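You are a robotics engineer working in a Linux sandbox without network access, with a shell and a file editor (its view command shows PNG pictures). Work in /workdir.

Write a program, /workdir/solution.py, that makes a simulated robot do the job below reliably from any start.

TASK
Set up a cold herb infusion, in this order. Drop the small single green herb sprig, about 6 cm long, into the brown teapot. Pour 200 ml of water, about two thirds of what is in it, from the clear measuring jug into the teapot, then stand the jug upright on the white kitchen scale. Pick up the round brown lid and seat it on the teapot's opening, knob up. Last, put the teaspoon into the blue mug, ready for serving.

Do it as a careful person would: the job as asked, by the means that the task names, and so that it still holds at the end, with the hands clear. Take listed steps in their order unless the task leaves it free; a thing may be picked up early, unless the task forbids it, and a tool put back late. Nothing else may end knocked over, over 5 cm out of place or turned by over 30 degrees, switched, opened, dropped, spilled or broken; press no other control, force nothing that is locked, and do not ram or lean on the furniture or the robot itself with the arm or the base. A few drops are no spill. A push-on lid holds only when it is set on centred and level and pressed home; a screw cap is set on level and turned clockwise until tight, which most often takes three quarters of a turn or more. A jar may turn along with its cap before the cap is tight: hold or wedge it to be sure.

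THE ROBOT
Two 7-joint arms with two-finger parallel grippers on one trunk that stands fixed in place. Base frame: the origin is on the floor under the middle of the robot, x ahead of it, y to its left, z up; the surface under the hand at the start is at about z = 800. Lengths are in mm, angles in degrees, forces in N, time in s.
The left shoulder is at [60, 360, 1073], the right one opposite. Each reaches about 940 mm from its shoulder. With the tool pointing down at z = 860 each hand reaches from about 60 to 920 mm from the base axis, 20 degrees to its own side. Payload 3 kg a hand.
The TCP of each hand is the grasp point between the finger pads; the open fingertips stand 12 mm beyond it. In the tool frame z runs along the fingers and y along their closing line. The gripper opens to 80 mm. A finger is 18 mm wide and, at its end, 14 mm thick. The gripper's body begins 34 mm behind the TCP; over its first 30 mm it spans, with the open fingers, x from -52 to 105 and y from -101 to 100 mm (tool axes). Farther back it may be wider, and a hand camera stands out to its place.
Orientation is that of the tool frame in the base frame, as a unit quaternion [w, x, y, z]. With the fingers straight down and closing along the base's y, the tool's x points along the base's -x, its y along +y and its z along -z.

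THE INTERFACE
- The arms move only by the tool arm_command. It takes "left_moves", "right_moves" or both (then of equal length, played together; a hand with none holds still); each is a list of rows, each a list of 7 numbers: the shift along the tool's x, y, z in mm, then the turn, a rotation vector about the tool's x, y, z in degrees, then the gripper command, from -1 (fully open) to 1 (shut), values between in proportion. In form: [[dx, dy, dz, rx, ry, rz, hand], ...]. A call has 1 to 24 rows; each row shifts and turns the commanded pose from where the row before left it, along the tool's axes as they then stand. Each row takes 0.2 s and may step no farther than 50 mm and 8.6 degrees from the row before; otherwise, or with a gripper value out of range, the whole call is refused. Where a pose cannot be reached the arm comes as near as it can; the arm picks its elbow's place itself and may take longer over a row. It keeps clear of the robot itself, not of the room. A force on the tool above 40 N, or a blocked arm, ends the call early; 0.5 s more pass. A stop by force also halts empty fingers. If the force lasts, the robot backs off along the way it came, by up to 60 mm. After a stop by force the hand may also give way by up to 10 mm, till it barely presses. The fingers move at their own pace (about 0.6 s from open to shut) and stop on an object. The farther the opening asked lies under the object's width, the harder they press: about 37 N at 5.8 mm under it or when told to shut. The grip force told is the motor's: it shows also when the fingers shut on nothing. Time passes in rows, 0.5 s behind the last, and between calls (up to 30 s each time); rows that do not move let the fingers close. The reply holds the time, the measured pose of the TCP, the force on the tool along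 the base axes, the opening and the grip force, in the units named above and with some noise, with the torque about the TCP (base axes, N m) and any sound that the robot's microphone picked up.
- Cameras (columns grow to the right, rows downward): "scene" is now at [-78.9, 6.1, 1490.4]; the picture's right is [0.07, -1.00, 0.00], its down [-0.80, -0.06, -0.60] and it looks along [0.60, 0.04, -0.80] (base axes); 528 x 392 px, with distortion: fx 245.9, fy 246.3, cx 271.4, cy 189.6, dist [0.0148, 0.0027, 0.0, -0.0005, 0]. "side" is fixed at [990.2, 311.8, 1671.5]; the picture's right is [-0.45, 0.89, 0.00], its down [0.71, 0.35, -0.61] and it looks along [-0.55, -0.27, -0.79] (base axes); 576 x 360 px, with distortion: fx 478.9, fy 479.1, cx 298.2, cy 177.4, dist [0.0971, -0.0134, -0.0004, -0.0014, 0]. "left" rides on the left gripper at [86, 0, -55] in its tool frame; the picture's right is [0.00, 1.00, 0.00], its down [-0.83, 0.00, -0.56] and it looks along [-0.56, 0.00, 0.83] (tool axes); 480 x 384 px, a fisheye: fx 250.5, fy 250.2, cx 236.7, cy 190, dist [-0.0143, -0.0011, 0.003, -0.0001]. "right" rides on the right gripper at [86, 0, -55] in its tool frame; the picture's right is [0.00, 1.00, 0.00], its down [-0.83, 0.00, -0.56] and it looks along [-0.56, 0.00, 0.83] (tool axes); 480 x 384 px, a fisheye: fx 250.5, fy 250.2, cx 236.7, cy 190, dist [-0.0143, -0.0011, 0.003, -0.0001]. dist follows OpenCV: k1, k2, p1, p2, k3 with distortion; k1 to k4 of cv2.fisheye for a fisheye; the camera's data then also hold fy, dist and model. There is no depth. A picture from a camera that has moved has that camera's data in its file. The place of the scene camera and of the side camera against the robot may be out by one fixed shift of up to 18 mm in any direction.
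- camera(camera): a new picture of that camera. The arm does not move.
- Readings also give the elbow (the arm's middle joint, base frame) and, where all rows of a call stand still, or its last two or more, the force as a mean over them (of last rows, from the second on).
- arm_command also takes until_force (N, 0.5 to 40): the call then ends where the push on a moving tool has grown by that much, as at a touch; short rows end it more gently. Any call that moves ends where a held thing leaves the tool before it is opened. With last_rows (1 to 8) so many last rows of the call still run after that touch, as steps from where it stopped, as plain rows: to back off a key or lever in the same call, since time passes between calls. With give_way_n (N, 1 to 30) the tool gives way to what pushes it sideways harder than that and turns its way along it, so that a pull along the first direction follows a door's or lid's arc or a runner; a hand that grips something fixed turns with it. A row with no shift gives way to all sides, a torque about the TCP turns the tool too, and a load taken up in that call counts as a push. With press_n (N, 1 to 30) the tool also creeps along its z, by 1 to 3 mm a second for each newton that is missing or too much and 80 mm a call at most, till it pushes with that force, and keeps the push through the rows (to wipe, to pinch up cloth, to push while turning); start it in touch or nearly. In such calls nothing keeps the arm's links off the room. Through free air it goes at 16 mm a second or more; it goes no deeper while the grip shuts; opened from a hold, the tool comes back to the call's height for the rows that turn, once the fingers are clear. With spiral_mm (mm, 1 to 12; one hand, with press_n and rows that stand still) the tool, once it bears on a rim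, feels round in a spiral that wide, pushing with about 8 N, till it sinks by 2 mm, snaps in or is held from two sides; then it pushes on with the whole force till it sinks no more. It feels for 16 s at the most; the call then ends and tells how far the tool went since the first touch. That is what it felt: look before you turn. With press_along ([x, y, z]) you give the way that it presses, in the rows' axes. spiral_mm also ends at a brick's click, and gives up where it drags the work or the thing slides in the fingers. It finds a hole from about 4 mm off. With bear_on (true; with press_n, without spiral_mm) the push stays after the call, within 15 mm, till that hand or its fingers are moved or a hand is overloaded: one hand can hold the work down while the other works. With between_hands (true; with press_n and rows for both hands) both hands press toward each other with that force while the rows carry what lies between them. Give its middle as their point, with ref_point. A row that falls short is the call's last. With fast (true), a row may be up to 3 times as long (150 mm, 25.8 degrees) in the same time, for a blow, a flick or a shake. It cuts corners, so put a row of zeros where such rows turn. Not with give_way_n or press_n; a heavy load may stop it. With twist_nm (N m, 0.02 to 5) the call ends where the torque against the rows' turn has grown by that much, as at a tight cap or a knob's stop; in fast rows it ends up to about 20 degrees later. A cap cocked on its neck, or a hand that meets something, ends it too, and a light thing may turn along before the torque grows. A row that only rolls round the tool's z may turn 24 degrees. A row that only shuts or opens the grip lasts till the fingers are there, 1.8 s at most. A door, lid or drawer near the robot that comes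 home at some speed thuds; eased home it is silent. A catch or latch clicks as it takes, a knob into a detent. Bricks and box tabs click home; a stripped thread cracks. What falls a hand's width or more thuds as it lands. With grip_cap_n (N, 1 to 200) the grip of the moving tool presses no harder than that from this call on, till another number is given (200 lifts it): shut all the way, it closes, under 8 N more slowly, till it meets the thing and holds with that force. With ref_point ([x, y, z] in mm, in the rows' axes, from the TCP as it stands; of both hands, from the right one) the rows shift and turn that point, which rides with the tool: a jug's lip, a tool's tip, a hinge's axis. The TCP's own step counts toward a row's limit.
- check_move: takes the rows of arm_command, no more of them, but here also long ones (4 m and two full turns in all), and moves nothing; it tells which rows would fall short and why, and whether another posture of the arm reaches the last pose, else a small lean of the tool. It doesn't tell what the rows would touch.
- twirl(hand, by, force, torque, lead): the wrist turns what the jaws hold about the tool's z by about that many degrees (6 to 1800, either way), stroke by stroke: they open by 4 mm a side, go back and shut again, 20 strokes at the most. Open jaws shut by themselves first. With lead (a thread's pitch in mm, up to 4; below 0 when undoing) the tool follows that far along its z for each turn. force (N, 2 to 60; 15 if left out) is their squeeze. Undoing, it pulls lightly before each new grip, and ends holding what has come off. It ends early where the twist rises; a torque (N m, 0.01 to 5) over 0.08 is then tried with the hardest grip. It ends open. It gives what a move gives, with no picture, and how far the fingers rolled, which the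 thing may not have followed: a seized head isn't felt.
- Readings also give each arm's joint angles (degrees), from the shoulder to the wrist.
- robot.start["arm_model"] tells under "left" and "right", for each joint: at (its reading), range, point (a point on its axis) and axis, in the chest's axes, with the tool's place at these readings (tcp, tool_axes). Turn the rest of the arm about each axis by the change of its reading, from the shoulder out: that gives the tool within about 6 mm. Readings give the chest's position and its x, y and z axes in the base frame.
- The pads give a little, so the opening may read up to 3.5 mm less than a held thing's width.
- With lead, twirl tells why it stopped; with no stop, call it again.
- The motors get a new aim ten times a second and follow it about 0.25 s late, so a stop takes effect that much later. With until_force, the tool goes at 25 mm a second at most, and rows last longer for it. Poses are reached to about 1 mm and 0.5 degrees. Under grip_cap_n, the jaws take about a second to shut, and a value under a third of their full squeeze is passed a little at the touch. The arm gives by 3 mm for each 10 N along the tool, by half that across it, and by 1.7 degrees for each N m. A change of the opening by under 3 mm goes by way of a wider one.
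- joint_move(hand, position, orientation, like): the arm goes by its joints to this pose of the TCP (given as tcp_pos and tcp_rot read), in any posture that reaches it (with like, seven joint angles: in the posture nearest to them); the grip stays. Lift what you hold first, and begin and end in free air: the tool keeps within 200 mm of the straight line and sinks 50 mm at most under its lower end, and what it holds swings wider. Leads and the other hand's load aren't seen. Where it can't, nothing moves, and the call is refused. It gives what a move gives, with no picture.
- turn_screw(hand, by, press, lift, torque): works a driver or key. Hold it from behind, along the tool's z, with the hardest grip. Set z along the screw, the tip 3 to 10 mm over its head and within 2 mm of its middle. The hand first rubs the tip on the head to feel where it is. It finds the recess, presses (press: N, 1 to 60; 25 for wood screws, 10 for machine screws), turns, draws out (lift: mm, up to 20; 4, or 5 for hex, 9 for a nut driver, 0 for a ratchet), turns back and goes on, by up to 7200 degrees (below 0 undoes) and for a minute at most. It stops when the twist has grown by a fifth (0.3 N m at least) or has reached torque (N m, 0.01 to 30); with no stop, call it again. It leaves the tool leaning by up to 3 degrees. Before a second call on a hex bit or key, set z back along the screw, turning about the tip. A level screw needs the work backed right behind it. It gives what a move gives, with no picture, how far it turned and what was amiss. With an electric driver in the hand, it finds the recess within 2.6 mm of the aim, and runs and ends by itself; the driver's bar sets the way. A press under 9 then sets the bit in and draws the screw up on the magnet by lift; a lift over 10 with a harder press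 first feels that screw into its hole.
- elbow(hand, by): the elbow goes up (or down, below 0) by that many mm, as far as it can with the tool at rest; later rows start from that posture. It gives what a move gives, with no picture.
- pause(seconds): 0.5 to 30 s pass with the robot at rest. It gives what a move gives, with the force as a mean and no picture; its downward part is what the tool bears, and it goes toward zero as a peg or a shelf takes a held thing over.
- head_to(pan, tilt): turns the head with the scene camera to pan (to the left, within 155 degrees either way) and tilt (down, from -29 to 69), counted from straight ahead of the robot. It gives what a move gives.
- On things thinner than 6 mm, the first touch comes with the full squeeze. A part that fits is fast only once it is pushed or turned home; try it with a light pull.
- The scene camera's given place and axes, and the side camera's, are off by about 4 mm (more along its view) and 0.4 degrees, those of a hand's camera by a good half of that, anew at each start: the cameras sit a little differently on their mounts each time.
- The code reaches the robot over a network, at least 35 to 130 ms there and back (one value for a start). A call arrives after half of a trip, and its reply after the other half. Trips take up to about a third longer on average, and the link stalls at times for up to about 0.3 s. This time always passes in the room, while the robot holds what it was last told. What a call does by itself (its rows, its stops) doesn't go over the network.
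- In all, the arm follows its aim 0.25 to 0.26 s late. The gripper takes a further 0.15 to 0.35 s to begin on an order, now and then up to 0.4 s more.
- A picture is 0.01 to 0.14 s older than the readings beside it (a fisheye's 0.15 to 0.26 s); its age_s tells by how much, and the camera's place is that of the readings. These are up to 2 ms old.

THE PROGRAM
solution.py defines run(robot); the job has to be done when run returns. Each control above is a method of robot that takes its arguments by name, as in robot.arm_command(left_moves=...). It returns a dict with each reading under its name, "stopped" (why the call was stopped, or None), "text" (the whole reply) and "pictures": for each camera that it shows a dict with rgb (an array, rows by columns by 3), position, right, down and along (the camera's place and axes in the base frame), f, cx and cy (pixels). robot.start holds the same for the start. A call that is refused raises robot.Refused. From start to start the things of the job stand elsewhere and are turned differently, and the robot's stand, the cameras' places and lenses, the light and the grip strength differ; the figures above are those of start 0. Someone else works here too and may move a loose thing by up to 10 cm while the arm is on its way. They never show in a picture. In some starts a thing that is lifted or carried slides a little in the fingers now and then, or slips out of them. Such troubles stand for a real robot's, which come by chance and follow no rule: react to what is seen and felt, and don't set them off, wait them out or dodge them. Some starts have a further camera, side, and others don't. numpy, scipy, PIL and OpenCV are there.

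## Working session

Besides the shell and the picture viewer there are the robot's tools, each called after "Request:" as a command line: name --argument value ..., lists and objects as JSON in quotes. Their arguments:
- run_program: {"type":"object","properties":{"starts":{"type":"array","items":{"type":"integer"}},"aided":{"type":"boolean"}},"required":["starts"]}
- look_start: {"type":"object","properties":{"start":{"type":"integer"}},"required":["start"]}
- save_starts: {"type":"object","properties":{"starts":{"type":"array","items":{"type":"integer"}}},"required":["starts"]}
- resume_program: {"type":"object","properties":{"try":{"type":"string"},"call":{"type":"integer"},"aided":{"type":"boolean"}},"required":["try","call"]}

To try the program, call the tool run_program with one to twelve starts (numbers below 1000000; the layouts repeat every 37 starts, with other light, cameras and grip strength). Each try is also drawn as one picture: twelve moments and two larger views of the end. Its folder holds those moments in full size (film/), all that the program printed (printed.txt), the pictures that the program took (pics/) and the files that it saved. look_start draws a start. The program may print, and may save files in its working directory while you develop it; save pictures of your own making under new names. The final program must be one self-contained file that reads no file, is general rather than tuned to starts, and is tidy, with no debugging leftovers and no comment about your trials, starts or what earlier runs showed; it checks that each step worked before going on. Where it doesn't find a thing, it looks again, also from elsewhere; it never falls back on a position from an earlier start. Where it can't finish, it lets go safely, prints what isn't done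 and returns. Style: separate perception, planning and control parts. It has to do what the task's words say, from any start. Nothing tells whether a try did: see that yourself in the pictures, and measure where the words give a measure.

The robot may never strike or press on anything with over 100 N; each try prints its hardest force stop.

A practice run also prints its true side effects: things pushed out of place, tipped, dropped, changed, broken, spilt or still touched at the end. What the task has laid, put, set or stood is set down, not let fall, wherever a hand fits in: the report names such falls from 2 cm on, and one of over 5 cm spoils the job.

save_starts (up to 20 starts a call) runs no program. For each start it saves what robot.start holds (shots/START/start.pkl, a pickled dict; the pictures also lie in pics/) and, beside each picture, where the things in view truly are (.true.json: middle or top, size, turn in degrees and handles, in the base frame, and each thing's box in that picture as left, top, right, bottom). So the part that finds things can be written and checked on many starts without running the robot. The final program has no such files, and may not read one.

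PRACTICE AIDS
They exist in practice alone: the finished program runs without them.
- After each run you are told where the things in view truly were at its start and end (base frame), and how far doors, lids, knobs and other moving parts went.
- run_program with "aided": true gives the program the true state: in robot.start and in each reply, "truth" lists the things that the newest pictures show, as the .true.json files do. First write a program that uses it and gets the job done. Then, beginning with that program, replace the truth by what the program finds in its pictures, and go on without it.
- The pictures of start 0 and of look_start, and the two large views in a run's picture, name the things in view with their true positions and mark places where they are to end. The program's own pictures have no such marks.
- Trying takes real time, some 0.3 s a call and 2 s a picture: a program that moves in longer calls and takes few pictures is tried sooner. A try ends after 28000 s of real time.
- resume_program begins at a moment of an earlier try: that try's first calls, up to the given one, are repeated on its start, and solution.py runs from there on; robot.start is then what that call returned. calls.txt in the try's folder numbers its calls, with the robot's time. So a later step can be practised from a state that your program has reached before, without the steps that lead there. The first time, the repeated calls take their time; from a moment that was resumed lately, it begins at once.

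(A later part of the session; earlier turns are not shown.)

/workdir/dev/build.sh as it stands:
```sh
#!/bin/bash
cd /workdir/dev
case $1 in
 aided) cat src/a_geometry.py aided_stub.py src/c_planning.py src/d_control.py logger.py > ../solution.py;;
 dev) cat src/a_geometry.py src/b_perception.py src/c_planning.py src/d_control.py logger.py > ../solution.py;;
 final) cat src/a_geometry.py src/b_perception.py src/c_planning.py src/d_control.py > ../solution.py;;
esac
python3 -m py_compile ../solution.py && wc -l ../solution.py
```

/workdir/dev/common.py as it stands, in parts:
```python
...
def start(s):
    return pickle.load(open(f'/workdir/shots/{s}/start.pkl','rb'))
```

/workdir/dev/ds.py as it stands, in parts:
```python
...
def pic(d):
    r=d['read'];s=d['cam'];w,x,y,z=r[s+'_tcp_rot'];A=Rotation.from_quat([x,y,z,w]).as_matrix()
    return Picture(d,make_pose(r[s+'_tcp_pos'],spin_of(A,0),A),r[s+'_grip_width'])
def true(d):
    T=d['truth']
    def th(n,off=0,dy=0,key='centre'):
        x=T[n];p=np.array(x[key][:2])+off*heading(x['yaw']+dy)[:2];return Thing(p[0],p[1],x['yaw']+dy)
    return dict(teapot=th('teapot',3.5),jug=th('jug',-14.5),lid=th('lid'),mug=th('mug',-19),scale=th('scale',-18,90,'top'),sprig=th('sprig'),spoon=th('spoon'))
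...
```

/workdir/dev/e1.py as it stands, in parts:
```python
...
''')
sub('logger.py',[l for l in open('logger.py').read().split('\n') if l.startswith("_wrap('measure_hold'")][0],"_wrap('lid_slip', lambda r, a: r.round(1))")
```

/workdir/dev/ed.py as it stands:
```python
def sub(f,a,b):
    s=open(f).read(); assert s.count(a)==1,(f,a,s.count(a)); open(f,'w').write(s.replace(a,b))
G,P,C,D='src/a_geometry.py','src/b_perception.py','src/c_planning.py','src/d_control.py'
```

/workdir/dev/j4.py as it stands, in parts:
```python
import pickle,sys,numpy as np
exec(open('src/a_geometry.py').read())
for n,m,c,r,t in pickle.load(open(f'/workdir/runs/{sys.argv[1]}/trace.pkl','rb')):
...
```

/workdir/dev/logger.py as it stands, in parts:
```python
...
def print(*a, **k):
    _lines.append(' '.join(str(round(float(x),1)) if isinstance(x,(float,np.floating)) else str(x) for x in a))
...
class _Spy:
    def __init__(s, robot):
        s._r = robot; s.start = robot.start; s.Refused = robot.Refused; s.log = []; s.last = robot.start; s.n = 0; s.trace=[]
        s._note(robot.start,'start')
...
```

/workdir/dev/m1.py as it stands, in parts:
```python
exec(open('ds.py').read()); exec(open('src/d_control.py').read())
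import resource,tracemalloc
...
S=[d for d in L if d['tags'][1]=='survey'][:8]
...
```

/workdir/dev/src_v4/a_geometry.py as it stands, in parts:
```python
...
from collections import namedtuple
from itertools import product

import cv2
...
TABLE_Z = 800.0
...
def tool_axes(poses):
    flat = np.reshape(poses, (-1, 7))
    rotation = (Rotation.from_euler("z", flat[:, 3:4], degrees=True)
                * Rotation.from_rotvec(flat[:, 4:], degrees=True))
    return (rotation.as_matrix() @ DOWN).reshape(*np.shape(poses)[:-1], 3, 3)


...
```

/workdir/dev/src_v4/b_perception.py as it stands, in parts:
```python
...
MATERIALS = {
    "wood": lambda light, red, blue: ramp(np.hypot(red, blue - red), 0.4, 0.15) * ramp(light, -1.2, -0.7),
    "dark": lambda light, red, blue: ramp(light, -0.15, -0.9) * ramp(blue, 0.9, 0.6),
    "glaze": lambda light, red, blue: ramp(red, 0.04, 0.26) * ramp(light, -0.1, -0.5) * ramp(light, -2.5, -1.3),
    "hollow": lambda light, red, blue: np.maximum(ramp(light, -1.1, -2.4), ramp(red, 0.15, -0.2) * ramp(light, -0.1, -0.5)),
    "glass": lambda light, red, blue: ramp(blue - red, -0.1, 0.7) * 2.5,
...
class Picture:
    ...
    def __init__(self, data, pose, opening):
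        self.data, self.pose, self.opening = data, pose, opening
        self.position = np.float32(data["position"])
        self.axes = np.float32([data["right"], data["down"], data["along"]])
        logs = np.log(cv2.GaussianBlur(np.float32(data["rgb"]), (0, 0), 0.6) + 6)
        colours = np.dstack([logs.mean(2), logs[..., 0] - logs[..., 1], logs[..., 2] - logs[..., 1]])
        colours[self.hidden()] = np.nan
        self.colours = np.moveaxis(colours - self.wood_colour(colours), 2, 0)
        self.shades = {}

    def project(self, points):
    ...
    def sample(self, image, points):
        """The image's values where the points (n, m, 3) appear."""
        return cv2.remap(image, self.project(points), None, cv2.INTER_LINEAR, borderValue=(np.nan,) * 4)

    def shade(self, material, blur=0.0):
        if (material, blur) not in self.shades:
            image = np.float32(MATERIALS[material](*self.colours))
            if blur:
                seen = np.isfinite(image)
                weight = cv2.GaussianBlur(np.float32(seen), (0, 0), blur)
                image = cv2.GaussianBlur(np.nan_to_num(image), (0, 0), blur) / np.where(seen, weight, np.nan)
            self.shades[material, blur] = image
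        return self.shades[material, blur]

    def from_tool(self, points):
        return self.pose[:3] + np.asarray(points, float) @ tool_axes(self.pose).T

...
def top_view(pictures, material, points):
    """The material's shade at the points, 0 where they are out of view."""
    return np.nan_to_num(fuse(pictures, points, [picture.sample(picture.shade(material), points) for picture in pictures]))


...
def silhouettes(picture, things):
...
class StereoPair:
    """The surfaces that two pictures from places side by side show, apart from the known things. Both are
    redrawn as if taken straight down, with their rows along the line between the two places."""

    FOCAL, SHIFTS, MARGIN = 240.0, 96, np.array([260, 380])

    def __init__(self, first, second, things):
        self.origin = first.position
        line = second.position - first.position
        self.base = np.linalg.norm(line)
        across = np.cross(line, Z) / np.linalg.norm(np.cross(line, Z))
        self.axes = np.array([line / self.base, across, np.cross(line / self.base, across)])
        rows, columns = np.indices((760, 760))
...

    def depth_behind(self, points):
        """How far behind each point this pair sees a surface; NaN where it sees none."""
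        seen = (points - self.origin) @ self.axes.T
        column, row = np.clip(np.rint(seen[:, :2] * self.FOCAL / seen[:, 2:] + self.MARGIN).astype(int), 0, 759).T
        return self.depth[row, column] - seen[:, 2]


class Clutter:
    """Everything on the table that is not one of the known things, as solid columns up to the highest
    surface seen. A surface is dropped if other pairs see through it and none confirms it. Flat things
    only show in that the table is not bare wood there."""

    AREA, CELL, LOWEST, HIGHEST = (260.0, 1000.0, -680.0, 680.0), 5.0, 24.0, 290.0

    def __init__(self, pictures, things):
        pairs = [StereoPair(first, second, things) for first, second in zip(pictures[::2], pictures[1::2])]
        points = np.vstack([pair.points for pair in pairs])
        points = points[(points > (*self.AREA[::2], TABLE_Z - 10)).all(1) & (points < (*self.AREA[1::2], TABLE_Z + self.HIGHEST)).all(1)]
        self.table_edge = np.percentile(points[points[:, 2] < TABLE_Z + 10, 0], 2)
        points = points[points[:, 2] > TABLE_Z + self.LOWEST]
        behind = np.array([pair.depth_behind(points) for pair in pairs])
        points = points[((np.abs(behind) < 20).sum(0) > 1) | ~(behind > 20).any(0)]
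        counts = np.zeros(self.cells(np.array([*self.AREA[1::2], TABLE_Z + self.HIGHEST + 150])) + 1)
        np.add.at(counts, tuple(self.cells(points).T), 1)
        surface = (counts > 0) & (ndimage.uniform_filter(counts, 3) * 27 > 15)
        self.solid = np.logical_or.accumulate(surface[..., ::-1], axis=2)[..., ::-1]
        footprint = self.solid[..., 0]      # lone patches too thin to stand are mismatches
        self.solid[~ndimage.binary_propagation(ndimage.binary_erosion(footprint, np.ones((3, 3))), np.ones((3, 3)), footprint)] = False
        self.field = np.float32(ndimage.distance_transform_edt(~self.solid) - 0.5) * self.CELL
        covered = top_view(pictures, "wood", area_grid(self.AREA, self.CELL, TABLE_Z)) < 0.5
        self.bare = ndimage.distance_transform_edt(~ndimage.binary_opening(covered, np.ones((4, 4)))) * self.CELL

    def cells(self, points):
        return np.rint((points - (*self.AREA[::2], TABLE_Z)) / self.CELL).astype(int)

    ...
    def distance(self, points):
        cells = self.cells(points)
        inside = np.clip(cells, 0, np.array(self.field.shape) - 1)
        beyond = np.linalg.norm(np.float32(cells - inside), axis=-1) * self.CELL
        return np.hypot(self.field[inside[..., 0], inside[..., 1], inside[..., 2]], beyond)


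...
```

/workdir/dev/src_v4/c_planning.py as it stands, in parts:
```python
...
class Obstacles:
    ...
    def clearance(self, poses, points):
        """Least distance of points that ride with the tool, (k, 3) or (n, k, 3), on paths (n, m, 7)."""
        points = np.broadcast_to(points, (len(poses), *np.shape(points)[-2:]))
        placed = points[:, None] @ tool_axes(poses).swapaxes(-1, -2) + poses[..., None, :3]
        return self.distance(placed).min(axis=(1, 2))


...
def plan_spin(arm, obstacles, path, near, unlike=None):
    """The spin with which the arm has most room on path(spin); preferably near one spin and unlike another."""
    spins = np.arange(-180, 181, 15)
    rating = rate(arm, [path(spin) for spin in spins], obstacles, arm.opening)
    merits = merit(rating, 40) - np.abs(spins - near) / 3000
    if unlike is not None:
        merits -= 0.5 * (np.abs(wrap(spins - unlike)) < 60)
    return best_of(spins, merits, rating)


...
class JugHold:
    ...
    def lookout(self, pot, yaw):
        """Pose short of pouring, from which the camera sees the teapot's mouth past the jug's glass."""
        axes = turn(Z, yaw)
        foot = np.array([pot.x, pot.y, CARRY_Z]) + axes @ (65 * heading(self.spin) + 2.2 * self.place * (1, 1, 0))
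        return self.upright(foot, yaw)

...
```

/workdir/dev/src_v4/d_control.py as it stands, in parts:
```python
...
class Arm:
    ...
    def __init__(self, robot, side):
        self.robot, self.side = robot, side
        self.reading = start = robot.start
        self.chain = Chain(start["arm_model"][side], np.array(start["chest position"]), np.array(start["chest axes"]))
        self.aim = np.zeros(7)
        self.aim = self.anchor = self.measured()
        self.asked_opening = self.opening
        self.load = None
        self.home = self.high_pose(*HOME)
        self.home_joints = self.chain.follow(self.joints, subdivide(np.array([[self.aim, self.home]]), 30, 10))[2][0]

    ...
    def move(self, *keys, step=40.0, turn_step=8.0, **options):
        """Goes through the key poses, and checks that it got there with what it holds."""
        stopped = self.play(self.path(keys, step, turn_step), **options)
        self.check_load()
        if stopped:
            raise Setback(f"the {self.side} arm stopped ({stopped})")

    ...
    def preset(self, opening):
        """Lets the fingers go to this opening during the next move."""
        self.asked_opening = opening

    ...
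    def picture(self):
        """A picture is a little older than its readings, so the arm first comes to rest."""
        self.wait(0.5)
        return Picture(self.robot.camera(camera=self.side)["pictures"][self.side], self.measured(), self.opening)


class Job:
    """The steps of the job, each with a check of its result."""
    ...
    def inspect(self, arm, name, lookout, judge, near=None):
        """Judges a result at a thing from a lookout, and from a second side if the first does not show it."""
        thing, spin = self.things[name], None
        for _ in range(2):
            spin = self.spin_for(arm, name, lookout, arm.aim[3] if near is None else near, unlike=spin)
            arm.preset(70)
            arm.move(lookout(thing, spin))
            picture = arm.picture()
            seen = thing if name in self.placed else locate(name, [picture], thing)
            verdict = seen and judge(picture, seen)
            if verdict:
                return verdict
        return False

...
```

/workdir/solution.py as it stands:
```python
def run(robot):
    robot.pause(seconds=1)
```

Request:
resume_program --try "024_start22" --call 157

```text
start 22: the program ran to its end; ended at 287 s after 1 calls; force stops 0; side effects: measuring jug tipped; spilled 18 ml or g; measuring jug is still touched; something was spilt; picture: runs/026_start22/film.png
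truly, at the start (base frame, mm): marjoram sprig middle [403.0, 232.0, 806.0], turned 35.0 degrees; teapot middle [646.0, 0.0, 859.0], turned 0.0 degrees; measuring jug middle [611.0, 183.0, 872.0], turned -22.0 degrees; kitchen scale pan top [528.0, 400.0, 818.0], turned -90.0 degrees; teapot lid middle [435.0, -17.0, 820.0], turned 145.0 degrees; teaspoon middle [426.0, -162.0, 807.0], turned -75.0 degrees; mug middle [554.0, -306.0, 847.0], turned -121.0 degrees; bottle cap middle [708.0, 405.0, 913.0], turned 3.0 degrees; lemon sign middle [794.0, 260.0, 928.0], turned -84.0 degrees; ramekin middle [760.0, -250.0, 823.0], turned -90.0 degrees; bottle cap middle [753.0, 349.0, 913.0], turned 162.0 degrees; bottle cap middle [900.0, -320.0, 906.0], turned -90.0 degrees; dropper cap middle [705.0, 447.0, 875.0], turned -117.0 degrees; bottle cap middle [747.0, 391.0, 894.0], turned 108.0 degrees; calendula jar middle [856.0, 25.0, 903.0], turned -90.0 degrees; dropper cap middle [745.0, 430.0, 875.0], turned 73.0 degrees
truly, at the end (base frame, mm): marjoram sprig middle [647.0, -3.0, 814.0], turned 44.0 degrees; teapot middle [646.0, 0.0, 859.0], turned 0.0 degrees; measuring jug middle [622.0, -115.0, 991.0], turned -87.0 degrees; kitchen scale pan top [528.0, 400.0, 818.0], turned -90.0 degrees; teapot lid middle [435.0, -17.0, 820.0], turned 145.0 degrees; teaspoon middle [426.0, -162.0, 807.0], turned -75.0 degrees; mug middle [554.0, -306.0, 847.0], turned -121.0 degrees; ramekin middle [760.0, -250.0, 823.0], turned -90.0 degrees; calendula jar middle [856.0, 25.0, 903.0], turned -90.0 degrees; rose jar clasp middle [754.0, 162.0, 910.0], turned to 8.4 degrees (shut 184.0, open 9.0); rose sign middle [833.0, 172.0, 929.0], turned -93.0 degrees; rose jar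 middle [815.0, 165.0, 878.0], turned -90.0 degrees; ink pad middle [540.0, -760.0, 808.0], turned -90.0 degrees; bottle cap middle [900.0, -320.0, 906.0], turned -90.0 degrees; order card middle [600.0, -605.0, 800.0], turned -73.0 degrees; dip dish middle [770.0, -380.0, 815.0], turned -90.0 degrees
truly, parts that move: kitchen scale tare button slides from 0 (shut) to 2 (open) mm: -0 at the start, -0 to -0 on the way, -0 at the end; rose jar clasp turns from 184 (shut) to 9 (open) degrees: 9 at the start, 8.4 to 9 on the way, 8.4 at the end; chamomile jar clasp turns from 184 (shut) to 9 (open) degrees: 9 at the start, 9 to 9 on the way, 9 at the end; rose jar lid turns from 0 (shut) to 221 (open) degrees: 221 at the start, 221 to 221 on the way, 221 at the end; bottle drawer slides from 0 (shut) to 310 (open) mm: 0 at the start, 0 to 0 on the way, 0 at the end
```

Request:
resume_program --try "024_start22" --call 97

```text
start 22: the program ran to its end; ended at 180 s after 1 calls; force stops 0; side effects: spilled 18 ml or g; measuring jug is still touched; something was spilt; picture: runs/027_start22/film.png
truly, at the start (base frame, mm): marjoram sprig middle [403.0, 232.0, 806.0], turned 35.0 degrees; teapot middle [646.0, 0.0, 859.0], turned 0.0 degrees; measuring jug middle [611.0, 183.0, 872.0], turned -22.0 degrees; kitchen scale pan top [528.0, 400.0, 818.0], turned -90.0 degrees; teapot lid middle [435.0, -17.0, 820.0], turned 145.0 degrees; teaspoon middle [426.0, -162.0, 807.0], turned -75.0 degrees; mug middle [554.0, -306.0, 847.0], turned -121.0 degrees; bottle cap middle [708.0, 405.0, 913.0], turned 3.0 degrees; lemon sign middle [794.0, 260.0, 928.0], turned -84.0 degrees; ramekin middle [760.0, -250.0, 823.0], turned -90.0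 degrees; bottle cap middle [753.0, 349.0, 913.0], turned 162.0 degrees; bottle cap middle [900.0, -320.0, 906.0], turned -90.0 degrees; dropper cap middle [705.0, 447.0, 875.0], turned -117.0 degrees; bottle cap middle [747.0, 391.0, 894.0], turned 108.0 degrees; calendula jar middle [856.0, 25.0, 903.0], turned -90.0 degrees; dropper cap middle [745.0, 430.0, 875.0], turned 73.0 degrees
truly, at the end (base frame, mm): marjoram sprig middle [647.0, -3.0, 814.0], turned 44.0 degrees; teapot middle [646.0, 0.0, 859.0], turned 0.0 degrees; measuring jug middle [608.0, 186.0, 1000.0], turned -17.0 degrees; kitchen scale pan top [528.0, 400.0, 818.0], turned -90.0 degrees; teapot lid middle [435.0, -17.0, 820.0], turned 145.0 degrees; teaspoon middle [426.0, -162.0, 807.0], turned -75.0 degrees; mug middle [554.0, -306.0, 847.0], turned -121.0 degrees; rose jar clasp middle [754.0, 162.0, 910.0], turned to 9.0 degrees (shut 184.0, open 9.0); lemon sign middle [794.0, 260.0, 928.0], turned -84.0 degrees; rose sign middle [832.0, 172.0, 929.0], turned -91.0 degrees; rose jar middle [815.0, 165.0, 878.0], turned -90.0 degrees; bottle cap middle [753.0, 349.0, 913.0], turned 162.0 degrees; lemon jar middle [791.0, 265.0, 876.0], turned -90.0 degrees; bottle cap middle [708.0, 405.0, 913.0], turned 3.0 degrees; dropper cap middle [795.0, 348.0, 875.0], turned 160.0 degrees; calendula jar middle [856.0, 25.0, 903.0], turned -90.0 degrees
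truly, parts that move: kitchen scale tare button slides from 0 (shut) to 2 (open) mm: -0 at the start, -0 to -0 on the way, -0 at the end; rose jar clasp turns from 184 (shut) to 9 (open) degrees: 9 at the start, 9 to 9 on the way, 9 at the end; chamomile jar clasp turns from 184 (shut) to 9 (open) degrees: 9 at the start, 9 to 9 on the way, 9 at the end; rose jar lid turns from 0 (shut) to 221 (open) degrees: 221 at the start, 221 to 221 on the way, 221 at the end; bottle drawer slides from 0 (shut) to 310 (open) mm: 0 at the start, 0 to 0 on the way, 0 at the end
```

```bash
cd /workdir/dev
cat > m2.py <<'E'
exec(open('ds.py').read()); import sys
out=[]
for run in ('024_start25','024_start32','019_start28'):
    L=pickle.load(open(f'/workdir/runs/{run}/log.pkl','rb')); S=[d for d in L if d['tags'][1]=='survey'][:8]
    c=Clutter([pic(d) for d in S],true(S[-1])); out.append((c.field,c.bare,c.table_edge))
if sys.argv[1]=='save': pickle.dump(out,open('/tmp/cl_old.pkl','wb'))
else:
    for a,b in zip(out,pickle.load(open('/tmp/cl_old.pkl','rb'))):
        d=(a[0]-b[0])[8:110,30:-30,:45]; near=b[0][8:110,30:-30,:45]<40
        print('field diff pct',np.percentile(d[near],[0.1,1,50,99,99.9]).round(1),'solid',(a[0]<0).sum(),(b[0]<0).sum(),'bare',abs(a[1]-b[1]).max(),'edge',a[2]-b[2])
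E
python3 m2.py save; cat > e4.py <<'E'
exec(open('ed.py').read())
sub(G,"from itertools import product\n","from functools import lru_cache\nfrom itertools import product\n")
sub(P,"        self.shades = {}\n","")
s=open(P).read()
a=s.index("    def shade(self"); b=s.index("    def from_tool(")
s=s[:a]+'''    @lru_cache(maxsize=24)
    def shade(self, material, blur=0.0):
        image = np.float32(MATERIALS[material](*self.colours))
        if not blur:
            return image
        seen = np.isfinite(image)
        weight = cv2.GaussianBlur(np.float32(seen), (0, 0), blur)
        return cv2.GaussianBlur(np.nan_to_num(image), (0, 0), blur) / np.where(seen, weight, np.nan)

'''+s[b:]
a=s.index("    FOCAL, SHIFTS, MARGIN ="); b=s.index("    def depth_behind(")
s=s[:a]+'''    FOCAL, SIZE, CENTRE = 240.0, 760, np.array([260, 380])

    def __init__(self, first, second, things):
        self.origin = first.position
        line = second.position - first.position
        base = np.linalg.norm(line)
        across = np.cross(line, Z) / np.linalg.norm(np.cross(line, Z))
        self.axes = np.float32([line / base, across, np.cross(line / base, across)])
        rows, columns = np.indices((self.SIZE, self.SIZE), np.int16)
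        rays = np.stack(np.broadcast_arrays(columns - self.CENTRE[0], rows - self.CENTRE[1], self.FOCAL), -1, dtype=np.float32) @ self.axes
        images, usable = zip(*(self.redraw(picture, rays, things) for picture in (first, second)))
        shift = self.match(images)
        shift[(shift < 4) | ~usable[0] | ~usable[1][rows, np.clip(columns - np.int16(shift), 0, columns)]] = np.nan
        # Most of what is seen is the table, which shows up any error in the two places.
        error = shift - base * rays[..., 2] / (TABLE_Z - self.origin[2])
        shift -= np.median(np.append(error[np.abs(error) < 3], 0))
        self.depth = np.float32(self.FOCAL * base / shift)
        self.points = (self.origin + rays * self.depth[..., None] / self.FOCAL)[np.isfinite(shift)]

    @staticmethod
    def redraw(picture, rays, things):
        colours = picture.sample(np.dstack([*picture.colours, np.float32(silhouettes(picture, things))]), picture.position + rays)
        usable = ndimage.binary_erosion(np.isfinite(colours[..., 0]) & (colours[..., 3] == 0), iterations=3)
        levels = np.nan_to_num(colours[..., :3]) * np.float32([60, 120, 120]) + np.float32([170, 128, 100])
        return np.uint8(np.clip(levels, 0, 255)), usable

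    def match(self, images, strip=152, overlap=20):
        """Each pixel's shift between the two images, found in overlapping strips to save memory."""
        matcher = cv2.StereoSGBM_create(0, 96, 5, P1=600, P2=2400, disp12MaxDiff=1, uniquenessRatio=12,
                                        speckleWindowSize=60, speckleRange=1, mode=cv2.STEREO_SGBM_MODE_HH)
        parts = []
        for top in range(0, self.SIZE, strip):
            above = min(top, overlap)
            parts.append(matcher.compute(*(image[top - above:top + strip + overlap] for image in images))[above:above + strip])
        return np.float32(np.vstack(parts)) / 16

'''+s[b:]
s=s.replace("+ self.MARGIN).astype(int), 0, 759).T","+ self.CENTRE).astype(int), 0, self.SIZE - 1).T")
a=s.index("        counts = np.zeros(self.cells("); b=s.index("        covered = top_view(")
s=s[:a]+'''        counts = np.zeros(self.cells(np.array([*self.AREA[1::2], TABLE_Z + self.HIGHEST + 150])) + 1, np.float32)
        np.add.at(counts, tuple(self.cells(points).T), 1)
        surface = (counts > 0) & (ndimage.uniform_filter(counts, 3) * 27 > 15.5)
        solid = np.logical_or.accumulate(surface[..., ::-1], axis=2)[..., ::-1]
        footprint = solid[..., 0]       # lone patches too thin to stand are mismatches
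        solid[~ndimage.binary_propagation(ndimage.binary_erosion(footprint, np.ones((3, 3))), np.ones((3, 3)), footprint)] = False
        self.field = (column_distances(solid) - 0.5) * self.CELL
'''+s[b:]
s=s.replace('''class Clutter:
''','''def column_distances(solid):
    """Each cell's distance, in cells, from the nearest of solid columns that rise from the lowest layer."""
    squares = np.full(solid.shape, 100.0 ** 2, np.float32)
    for layer in np.flatnonzero(solid.any(axis=(0, 1))):
        beside = np.float32(ndimage.distance_transform_edt(~solid[..., layer]))
        above = np.arange(solid.shape[2] - layer, dtype=np.float32)
        np.minimum(squares[..., layer:], beside[..., None] ** 2 + above ** 2, out=squares[..., layer:])
    return np.sqrt(squares)


class Clutter:
''')
open(P,'w').write(s)
sub(C,'''        placed = points[:, None] @ tool_axes(poses).swapaxes(-1, -2) + poses[..., None, :3]
        return self.distance(placed).min(axis=(1, 2))
''','''        least = []
        for batch in np.array_split(np.arange(len(poses)), 1 + len(poses) // 40):
            placed = points[batch, None] @ tool_axes(poses[batch]).swapaxes(-1, -2) + poses[batch, :, None, :3]
            least.append(self.distance(placed).min(axis=(1, 2)))
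        return np.concatenate(least)
''')
E
python3 e4.py && python3 m2.py cmp && python3 m1.py; python3 -c "import numpy,cv2,scipy;print(numpy.__version__,cv2.__version__,scipy.__version__)"
```

```text
field diff pct [-4.1 -1.1  0.   3.   9.1] solid 116244 116549 bare 0.0 edge -0.003141416291271071
field diff pct [-5.  -3.   0.   0.5  3.7] solid 97939 98343 bare 0.0 edge 0.0024647153608725603
field diff pct [-5.  -3.3  0.   3.7  6.9] solid 112544 112990 bare 0.0 edge 0.001585181417340209
log peak MB 113 traced peak 28 t0.0
pics peak MB 144 traced peak 54 t0.3
teapot peak MB 158 traced peak 65 t3.5
jug peak MB 161 traced peak 66 t2.8
lid peak MB 161 traced peak 66 t1.2
mug peak MB 161 traced peak 67 t2.4
scale peak MB 161 traced peak 66 t0.9
sprig peak MB 167 traced peak 71 t0.1
spoon peak MB 182 traced peak 85 t3.6
clutter peak MB 253 traced peak 133 t6.1
sprig plan peak MB 253 traced peak 91 t2.3
pour peak MB 253 traced peak 102 t2.2
shift spoon peak MB 253 traced peak 96 t2.0
rest peak MB 253 traced peak 83 t1.6
2.3.5 4.12.0 1.16.1
```

```bash
cd /workdir/dev; python3 s3.py '024_*' | sed 's/_start/_/; s/tilt.*//' | cut -c1-130; grep -E "best_grasp|Setback" ../runs/024_start32/out.txt | head -24 | cut -c1-90; cat > e5.py <<'E'
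exec(open('ed.py').read())
sub(C,"for spin in spins], obstacles, arm.opening)","for spin in spins], obstacles, arm.opening if arm.load else arm.asked_opening)")
sub(D,'''        thing, spin = self.things[name], None
        for _ in range(2):
''','''        thing, spin = self.things[name], None
        arm.preset(70)
        for _ in range(2):
''')
sub(D,'''            arm.preset(70)
            arm.move(lookout(thing, spin))
''','''            arm.move(lookout(thing, spin))
''')
E
python3 e5.py; ./build.sh dev;  python3 mock.py 3 10
```

```text
024_10 38 pitch   0 skew   -3 off [-1.  4.] z815.0>814.7 F0 w27.2 g21 | after [-1.  0.] 806.0 sk-3 
024_12 38 pitch  -0 skew  -18 off [-1.  4.] z813.5>813.2 F-0 w27.1 g29 | after [2. 0.] 807.0 sk-1 
024_14 38 pitch   0 skew  180 off [4. 2.] z814.7>814.7 F0 w26.5 g35 | after [ 4. -0.] 806.0 sk178 
024_15 38 pitch   0 skew  157 off [ 4. -4.] z814.6>815.2 F2 w27.2 g29 | after [-3. -0.] 806.0 sk-179 
024_18 38 pitch  -0 skew  -34 off [-3.  4.] z814.7>814.2 F-1 w26.4 g43 | after [-13.  -0.] 806.0 sk6 
024_22 38 pitch  -0 skew   -3 off [-1.  1.] z813.0>813.0 F0 w26.9 g33 | after [-1. -0.] 806.0 sk-4 
024_23 38 pitch  -0 skew -180 off [ 5. -2.] z813.6>813.7 F1 w26.7 g39 | after [ 4. -0.] 806.0 sk-180 
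024_25 38 pitch -15 skew   -2 off [-4.  2.] z814.0>814.2 F-0 w26.6 g44 | after [-4.  1.] 806.0 sk-2 
024_32 38 pitch  -0 skew  176 off [61. 71.] z813.7>813.8 F-0 w0.0 g23 | after [61. 71.] 806.0 sk176 
024_32 90 pitch  15 skew   -3 off [-3. -0.] z814.3>814.4 F1 w26.4 g31 | after [-3. -0.] 806.0 sk-3 
024_32 140 pitch  -0 skew   61 off [-1. -4.] z814.4>814.4 F0 w0.0 g22 | after [-131.  -81.] 804.0 sk-48 
024_32 189 pitch  45 skew -150 off [4. 6.] z815.2>815.3 F0 w26.6 g31 | after [-2. -0.] 805.0 sk-177 
# best_grasp left [451.  85. 814. -64.   0.   0.   0.] m1.87 c41
# best_grasp left [451.  85. 814. -34.   0.   0.   0.] m1.70 c36
# best_grasp left [451.  85. 814. -64.   0.   0.   0.] m1.87 c41
# best_grasp left [451.  85. 814. -34.   0.   0.   0.] m1.70 c36
# best_grasp left [451.  84. 814. -62.   0.   0.   0.] m1.89 c40
# best_grasp left [451.  84. 814. -32.   0.   0.   0.] m1.70 c34
Setback: the fingers missed the sprig: they shut to 0.0 mm.
# best_grasp right [538.  71. 814. 117.   0.  15.  -0.] m0.34 c8
# best_grasp right [534.  73. 815. 147.   0.  45.   0.] m-0.39 c5
# best_grasp right [538.  71. 814. 117.   0.  15.  -0.] m0.34 c8
# best_grasp right [534.  73. 815. 147.   0.  45.   0.] m-0.39 c5
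# best_grasp right [539.  71. 814. 116.  -0.  15.  -0.] m0.39 c9
# best_grasp right [535.  72. 815. 146.  -0.  45.   0.] m-0.38 c5
Setback: the sprig is no longer in the hand.
# best_grasp None
# best_grasp right [560. -23. 814.  30.   0.   0.   0.] m-0.56 c9
# best_grasp None
# best_grasp right [560. -23. 814.  30.   0.   0.   0.] m-0.56 c9
# best_grasp None
# best_grasp right [562. -22. 814.  28.   0.   0.   0.] m-0.65 c8
Setback: the fingers missed the sprig: they shut to 0.0 mm.
# best_grasp right [ 479. -151.  815.  149.   -0.   30.    0.] m-0.31 c4
# best_grasp right [ 479. -148.  815.  119.    0.   45.   -0.] m0.51 c17
# best_grasp right [ 479. -151.  815.  149.   -0.   30.    0.] m-0.31 c4
1694 ../solution.py
10/3 spri 2|pour 38|lid_ 30|serv 31
```

```bash
cd /workdir/dev; cat > resume_build.py <<'E'
import sys,pickle
st=pickle.load(open('/workdir/shots/%d/start.pkl'%int(sys.argv[1]),'rb'))
src=''.join(open('src/'+f).read() for f in('a_geometry.py','b_perception.py','c_planning.py','d_control.py'))
log=open('logger.py').read().replace("s.start = robot.start;","s.start = {**_EXTRA, **robot.start};")
extra={k:st[k] for k in('arm_model','chest position','chest axes')}
open('../solution.py','w').write(src+'\n_EXTRA=%r\n'%extra+'\n'.join(sys.argv[2:])+'\n'+log)
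E
python3 resume_build.py 12 "FINAL_TILT=71.5"; python3 -m py_compile ../solution.py; sed -n 42,47p ../runs/019_start12/calls.txt
```

```text
42 89.9 s arm_command
43 91.2 s arm_command
44 94.1 s joint_move
45 97.4 s arm_command
46 98.5 s pause
47 98.6 s camera
```

Request:
resume_program --try "019_start12" --call 44 --aided true

```text
start 12: the program ran to its end; ended at 163 s after 54 calls; force stops 0; side effects: sprig marjoram on the floor; picture: runs/028_start12/film.png
truly, at the start (base frame, mm): marjoram sprig middle [478.0, 75.0, 806.0], turned 38.0 degrees; teapot middle [696.0, 0.0, 859.0], turned 0.0 degrees; measuring jug middle [526.0, 207.0, 872.0], turned -166.0 degrees; kitchen scale pan top [578.0, 400.0, 818.0], turned -90.0 degrees; teapot lid middle [485.0, -34.0, 820.0], turned -22.0 degrees; teaspoon middle [498.0, -263.0, 807.0], turned 31.0 degrees; mug middle [676.0, -264.0, 847.0], turned 54.0 degrees; kitchen scale tare button middle [474.0, 345.0, 819.0], slid to -0.0 (shut 0.0, open 2.0); kitchen scale middle [560.0, 400.0, 809.0], turned -90.0 degrees; bottle cap middle [758.0, 405.0, 913.0], turned 3.0 degrees; lemon sign middle [844.0, 260.0, 928.0], turned -84.0 degrees; rose jar clasp middle [804.0, 162.0, 910.0], turned to 9.0 degrees (shut 184.0, open 9.0); bottle cap middle [803.0, 349.0, 913.0], turned 162.0 degrees; dropper cap middle [755.0, 447.0, 875.0], turned -117.0 degrees; bottle cap middle [797.0, 391.0, 894.0], turned 108.0 degrees
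truly, at the end (base frame, mm): marjoram sprig middle [489.0, -99.0, 4.0], turned -65.0 degrees; teapot middle [696.0, 0.0, 859.0], turned 0.0 degrees; measuring jug middle [526.0, 207.0, 872.0], turned -166.0 degrees; kitchen scale pan top [578.0, 400.0, 818.0], turned -90.0 degrees; teapot lid middle [485.0, -34.0, 820.0], turned -22.0 degrees; teaspoon middle [498.0, -263.0, 807.0], turned 31.0 degrees; mug middle [676.0, -264.0, 847.0], turned 54.0 degrees; kitchen scale tare button middle [474.0, 345.0, 819.0], slid to -0.0 (shut 0.0, open 2.0); kitchen scale middle [560.0, 400.0, 809.0], turned -90.0 degrees; bottle cap middle [758.0, 405.0, 913.0], turned 3.0 degrees; dropper cap middle [755.0, 447.0, 875.0], turned -117.0 degrees; flour scoop middle [610.0, -455.0, 821.0], turned 174.0 degrees; dropper cap middle [783.0, 472.0, 875.0], turned -134.0 degrees; dropper cap middle [795.0, 430.0, 875.0], turned 73.0 degrees; bottle cap middle [803.0, 349.0, 913.0], turned 162.0 degrees; bottle cap middle [797.0, 391.0, 894.0], turned 108.0 degrees
truly, parts that move: kitchen scale tare button slides from 0 (shut) to 2 (open) mm: -0 at the start, -0 to -0 on the way, -0 at the end; rose jar clasp turns from 184 (shut) to 9 (open) degrees: 9 at the start, 9 to 9 on the way, 9 at the end; chamomile jar clasp turns from 184 (shut) to 9 (open) degrees: 9 at the start, 9 to 9 on the way, 9 at the end; rose jar lid turns from 0 (shut) to 221 (open) degrees: 221 at the start, 221 to 221 on the way, 221 at the end; bottle drawer slides from 0 (shut) to 310 (open) mm: 0 at the start, 0 to 0 on the way, 0 at the end
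Stopping: cannot find the sprig. Not done: the sprig into the teapot; 200 ml of water into the teapot and the jug onto the scale; the lid onto the teapot; the teaspoon into the mug.
```

```bash
cd /workdir/dev; cat > /tmp/force.py <<'E'
FINAL_TILT=71.5
Job.jug_blocks_sprig=lambda self: self.attempt==0
E
cat src/a_geometry.py src/b_perception.py src/c_planning.py src/d_control.py /tmp/force.py logger.py > ../solution.py
```

```text
(no output)
```

Request:
run_program --starts '[25,27]' --aided true

```text
start 25: the program ran to its end; ended at 624 s after 340 calls; force stops 0; side effects: none; picture: runs/029_start25/film.png
truly, at the start (base frame, mm): marjoram sprig middle [438.0, 220.0, 806.0], turned 28.0 degrees; teapot middle [646.0, 0.0, 859.0], turned 0.0 degrees; measuring jug middle [560.0, 195.0, 872.0], turned -90.0 degrees; kitchen scale pan top [528.0, 400.0, 818.0], turned -90.0 degrees; teapot lid middle [424.0, 7.0, 820.0], turned -100.0 degrees; teaspoon middle [568.0, -202.0, 807.0], turned 131.0 degrees; mug middle [587.0, -336.0, 847.0], turned -169.0 degrees; lemon sign middle [794.0, 260.0, 928.0], turned -84.0 degrees; rose jar clasp middle [754.0, 162.0, 910.0], turned to 9.0 degrees (shut 184.0, open 9.0); kitchen scale tare button middle [424.0, 345.0, 819.0], slid to -0.0 (shut 0.0, open 2.0); rose sign middle [833.0, 172.0, 929.0], turned -90.0 degrees; bottle cap middle [708.0, 405.0, 913.0], turned 3.0 degrees; bottle cap middle [753.0, 349.0, 913.0], turned 162.0 degrees
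truly, at the end (base frame, mm): marjoram sprig middle [637.0, 21.0, 833.0], turned -33.0 degrees; teapot middle [646.0, 0.0, 859.0], turned 0.0 degrees; measuring jug middle [520.0, 388.0, 890.0], turned -116.0 degrees; kitchen scale pan top [528.0, 400.0, 818.0], turned -90.0 degrees; teapot lid middle [650.0, -1.0, 929.0], turned -101.0 degrees; teaspoon middle [606.0, -320.0, 866.0], turned -106.0 degrees; mug middle [587.0, -336.0, 847.0], turned -169.0 degrees; bottle cap middle [708.0, 405.0, 913.0], turned 3.0 degrees; dropper cap middle [705.0, 447.0, 875.0], turned -117.0 degrees; kitchen scale middle [510.0, 400.0, 809.0], turned -90.0 degrees; dropper cap middle [733.0, 472.0, 875.0], turned -134.0 degrees; flour scoop middle [560.0, -455.0, 821.0], turned 174.0 degrees; kitchen scale tare button middle [424.0, 345.0, 819.0], slid to -0.0 (shut 0.0, open 2.0); dropper cap middle [745.0, 430.0, 875.0], turned 73.0 degrees; bottle cap middle [753.0, 349.0, 913.0], turned 162.0 degrees; bottle cap middle [747.0, 391.0, 894.0], turned 108.0 degrees
truly, parts that move: rose jar clasp turns from 184 (shut) to 9 (open) degrees: 9 at the start, 9 to 9 on the way, 9 at the end; kitchen scale tare button slides from 0 (shut) to 2 (open) mm: -0 at the start, -0 to -0 on the way, -0 at the end; chamomile jar clasp turns from 184 (shut) to 9 (open) degrees: 9 at the start, 9 to 9 on the way, 9 at the end; rose jar lid turns from 0 (shut) to 221 (open) degrees: 221 at the start, 221 to 221 on the way, 221 at the end; bottle drawer slides from 0 (shut) to 310 (open) mm: 0 at the start, 0 to 0 on the way, 0 at the end; packing drawer slides from 0 (shut) to 310 (open) mm: 0 at the start, 0 to 0 on the way, 0 at the end
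The scale shows 285 g: about 175 ml have left the jug. | The scale shows 275 g: about 185 ml have left the jug. | All four steps are done.

start 27: the program ran to its end; ended at 773 s after 443 calls; force stops 0; side effects: none; picture: runs/029_start27/film.png
truly, at the start (base frame, mm): marjoram sprig middle [436.0, 292.0, 806.0], turned 104.0 degrees; teapot middle [696.0, 50.0, 859.0], turned 0.0 degrees; measuring jug middle [682.0, 217.0, 872.0], turned -9.0 degrees; kitchen scale pan top [578.0, 450.0, 818.0], turned -90.0 degrees; teapot lid middle [491.0, 138.0, 820.0], turned -90.0 degrees; teaspoon middle [642.0, -141.0, 807.0], turned 91.0 degrees; mug middle [520.0, -227.0, 847.0], turned 2.0 degrees; kitchen scale tare button middle [474.0, 395.0, 819.0], slid to -0.0 (shut 0.0, open 2.0); kitchen scale middle [560.0, 450.0, 809.0], turned -90.0 degrees; rose jar clasp middle [804.0, 212.0, 910.0], turned to 9.0 degrees (shut 184.0, open 9.0); bottle cap middle [758.0, 455.0, 913.0], turned 3.0 degrees; lemon sign middle [844.0, 310.0, 928.0], turned -84.0 degrees; ramekin middle [810.0, -200.0, 823.0], turned -90.0 degrees; bottle cap middle [803.0, 399.0, 913.0], turned 162.0 degrees
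truly, at the end (base frame, mm): marjoram sprig middle [716.0, 31.0, 833.0], turned 154.0 degrees; teapot middle [696.0, 50.0, 859.0], turned 0.0 degrees; measuring jug middle [574.0, 439.0, 890.0], turned -117.0 degrees; kitchen scale pan top [578.0, 450.0, 818.0], turned -90.0 degrees; teapot lid middle [698.0, 47.0, 929.0], turned -90.0 degrees; teaspoon middle [493.0, -220.0, 866.0], turned -29.0 degrees; mug middle [520.0, -227.0, 847.0], turned 2.0 degrees; kitchen scale tare button middle [474.0, 395.0, 819.0], slid to -0.0 (shut 0.0, open 2.0); kitchen scale middle [560.0, 450.0, 809.0], turned -90.0 degrees; bottle cap middle [758.0, 455.0, 913.0], turned 3.0 degrees; flour scoop middle [610.0, -405.0, 821.0], turned 174.0 degrees; dropper cap middle [755.0, 497.0, 875.0], turned -117.0 degrees; bottle cap middle [803.0, 399.0, 913.0], turned 162.0 degrees; bottle cap middle [797.0, 441.0, 894.0], turned 108.0 degrees; dropper cap middle [783.0, 522.0, 875.0], turned -134.0 degrees; dropper cap middle [795.0, 480.0, 875.0], turned 73.0 degrees
truly, parts that move: kitchen scale tare button slides from 0 (shut) to 2 (open) mm: -0 at the start, -0 to -0 on the way, -0 at the end; rose jar clasp turns from 184 (shut) to 9 (open) degrees: 9 at the start, 9 to 9 on the way, 9 at the end; chamomile jar clasp turns from 184 (shut) to 9 (open) degrees: 9 at the start, 9 to 9 on the way, 9 at the end; rose jar lid turns from 0 (shut) to 221 (open) degrees: 221 at the start, 221 to 221 on the way, 221 at the end; bottle drawer slides from 0 (shut) to 310 (open) mm: 0 at the start, 0 to 0 on the way, 0 at the end; packing drawer slides from 0 (shut) to 310 (open) mm: 0 at the start, 0 to 0 on the way, 0 at the end
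Setback: the sprig is 92 mm from where it was. | The scale shows 281 g: about 179 ml have left the jug. | The scale shows 272 g: about 188 ml have left the jug. | All four steps are done.
```

```bash
cd /workdir/dev; ./build.sh final; python3 -m pyflakes ../solution.py 2>&1 | head; awk 'length>120{print FILENAME":"FNR": "length": "$0}' src/*.py | sed 's#src/##' | cut -c1-200; python3 - <<'E'
import ast,re,collections
s=open('/workdir/solution.py').read(); t=ast.parse(s)
names=[n.name for n in ast.walk(t) if isinstance(n,(ast.FunctionDef,ast.ClassDef))]+[x.id for n in t.body if isinstance(n,ast.Assign) for g in n.targets for x in ast.walk(g) if isinstance(x,ast.Name)]
print('unused:',[n for n in set(names) if len(re.findall(r'\b'+n+r'\b',s))<2])
print(re.findall(r'.*(?:open\(|truth|pickle|imwrite|trial|debug|start \d).*',s))
E
```

```text
1633 ../solution.py
python3.13: No module named pyflakes
b_perception.py:19: 124:     "hollow": lambda light, red, blue: np.maximum(ramp(light, -1.1, -2.4), ramp(red, 0.15, -0.2) * ramp(light, -0.1, -0.5)),
b_perception.py:21: 121:     "water": lambda light, red, blue: ramp(blue - red, 0.1, 0.35) * ramp(blue - red, 0.8, 0.6) * ramp(light, -0.7, -0.4),
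b_perception.py:27: 131:     "steel": lambda light, red, blue: np.minimum(1, ramp(blue - red, 0.1, 0.65) + ramp(light, -0.15, -1.1) * ramp(red, 0.2, 0.05)),
b_perception.py:105: 123:     return np.nan_to_num(fuse(pictures, points, [picture.sample(picture.shade(material), points) for picture in pictures]))
b_perception.py:190: 121:          curve("pale", [(68, -6, 6), (70, 0, 6), (68, 6, 6)]), curve("steel", [(-68, 2, 2), (-69, 0, 2), (-68, -2, 2)])],
b_perception.py:285: 121:                 starts.append(self.approach(self.best_yaw(middle + (shifts - blob.along * heading(self.yaws))[..., :2])))
b_perception.py:349: 139:         rays = np.stack(np.broadcast_arrays(columns - self.CENTRE[0], rows - self.CENTRE[1], self.FOCAL), -1, dtype=np.float32) @ self.axes
b_perception.py:361: 130:         colours = picture.sample(np.dstack([*picture.colours, np.float32(silhouettes(picture, things))]), picture.position + rays)
b_perception.py:373: 127:             parts.append(matcher.compute(*(image[top - above:top + strip + overlap] for image in images))[above:above + strip])
b_perception.py:379: 124:         column, row = np.clip(np.rint(seen[:, :2] * self.FOCAL / seen[:, 2:] + self.CENTRE).astype(int), 0, self.SIZE - 1).T
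b_perception.py:403: 137:         points = points[(points > (*self.AREA[::2], TABLE_Z - 10)).all(1) & (points < (*self.AREA[1::2], TABLE_Z + self.HIGHEST)).all(1)]
b_perception.py:413: 130:         solid[~ndimage.binary_propagation(ndimage.binary_erosion(footprint, np.ones((3, 3))), np.ones((3, 3)), footprint)] = False
b_perception.py:496: 140:     glyph = np.pad(cv2.resize(np.float32(sheet[top:top + height, left:left + width]), size, interpolation=cv2.INTER_AREA), ((4, 4), (1, 1)))
b_perception.py:503: 133:     ink = -picture.sample(np.float32(picture.data["rgb"]).mean(2), scale.point(np.dstack([along, across, 0 * along + SCALE_HEIGHT])))
b_perception.py:504: 131:     matches = np.array([cv2.matchTemplate(np.nan_to_num(ink), digit_template(digit), cv2.TM_CCOEFF_NORMED) for digit in range(10)])
c_planning.py:137: 121:         clearance[ok] = np.minimum(clearance[ok], 2 * obstacles.clearance(subdivide(paths[ok, carried], 50, 20), points))
c_planning.py:234: 121:         merits = merit(rating, good_clearance) - penalties - np.abs(paths[:, -1, 3] - arm.aim[3]) / 3000 - stretch / 5000
c_planning.py:262: 127:     spots = grid_points(obstacles.clutter.table_edge + np.arange(100, 301, 25), side * np.arange(-75, 451, 25), (TABLE_Z + 5,))
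c_planning.py:312: 124:         lip = pot.point((0, 0, POT_HEIGHT + np.interp(tilt, POUR_TILTS, LIP_ABOVE))) - LIP_BEHIND * turn(Z, yaw) @ self.flow
c_planning.py:349: 126:     rating = rate_with_load(arm, paths, obstacles, PINCH_OPENING, [option[0] for option in options], JUG_BODY, slice(2, None))
c_planning.py:351: 128:     return best_of([Pinch(hold, spin, room, yaw) for (hold, spin, yaw), room in zip(options, rating.clearance)], merits, rating)
c_planning.py:367: 124:     merits = merit(rating, 50) - np.abs(yaws + hold.spin - arm.aim[3]) / 2500 - 0.3 * (np.abs(wrap(yaws - scale.yaw)) > 135)
c_planning.py:412: 123:     tips = mug.point((0, 0, MUG_HEIGHT + 55)), mug.point((0, 0, MUG_HEIGHT + 12)), mug.point((0, 0, MUG_FLOOR + 4)) - aside
c_planning.py:422: 122:             penalties.append(abs(spin - arm.aim[3]) / 2500 + (22 - lean) / 60 + 0.3 * (abs(wrap(azimuth - mug.yaw)) < 40))
d_control.py:272: 131:             grasp = required(planner(candidates, self.obstacles(name), self.things[name]), f"there is no room to grasp the {name}")
d_control.py:295: 121:         """Sets what the hand holds down in a free place, where it can be grasped better and leaves room at the sprig."""
d_control.py:302: 124:             for let_go in (lambda: arm.set_down(arm.load.rest), lambda: arm.set_down(at_height(arm.aim, arm.load.rest[2]))):
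d_control.py:317: 127:             pot_lookout(pot, spin, beyond), make_pose((pot.x, pot.y, TRAVEL_Z), spin), make_pose((pot.x, pot.y, low_z), spin)])
d_control.py:383: 132:         self.things["jug"] = Thing((first.x + second.x) / 2, (first.y + second.y) / 2, first.yaw + wrap(second.yaw - first.yaw) / 2)
d_control.py:397: 136:         pinch = required(plan_shifting_pinch(self.left, self.obstacles("jug"), self.things["jug"]), "there is no room to grasp the jug")
d_control.py:411: 136:             for tilts, turn_step in (((0,), 3), ((20, 40), 3), ((52,), 3), ((55, 62), 0.5), ((65, 68), 0.5), ((self.final_tilt,), 0.5)):
d_control.py:424: 125:         yaw = required(plan_jug_stand(arm, self.obstacles("scale"), hold, self.things["scale"]), "the scale is out of reach")
d_control.py:425: 141:         scale = self.follow(arm, "scale", lambda scale: hold.upright(np.r_[scale.point(PAN_MIDDLE)[:2], CARRY_Z], yaw), step=18, turn_step=6)
unused: ['X', 'run']
[]
```

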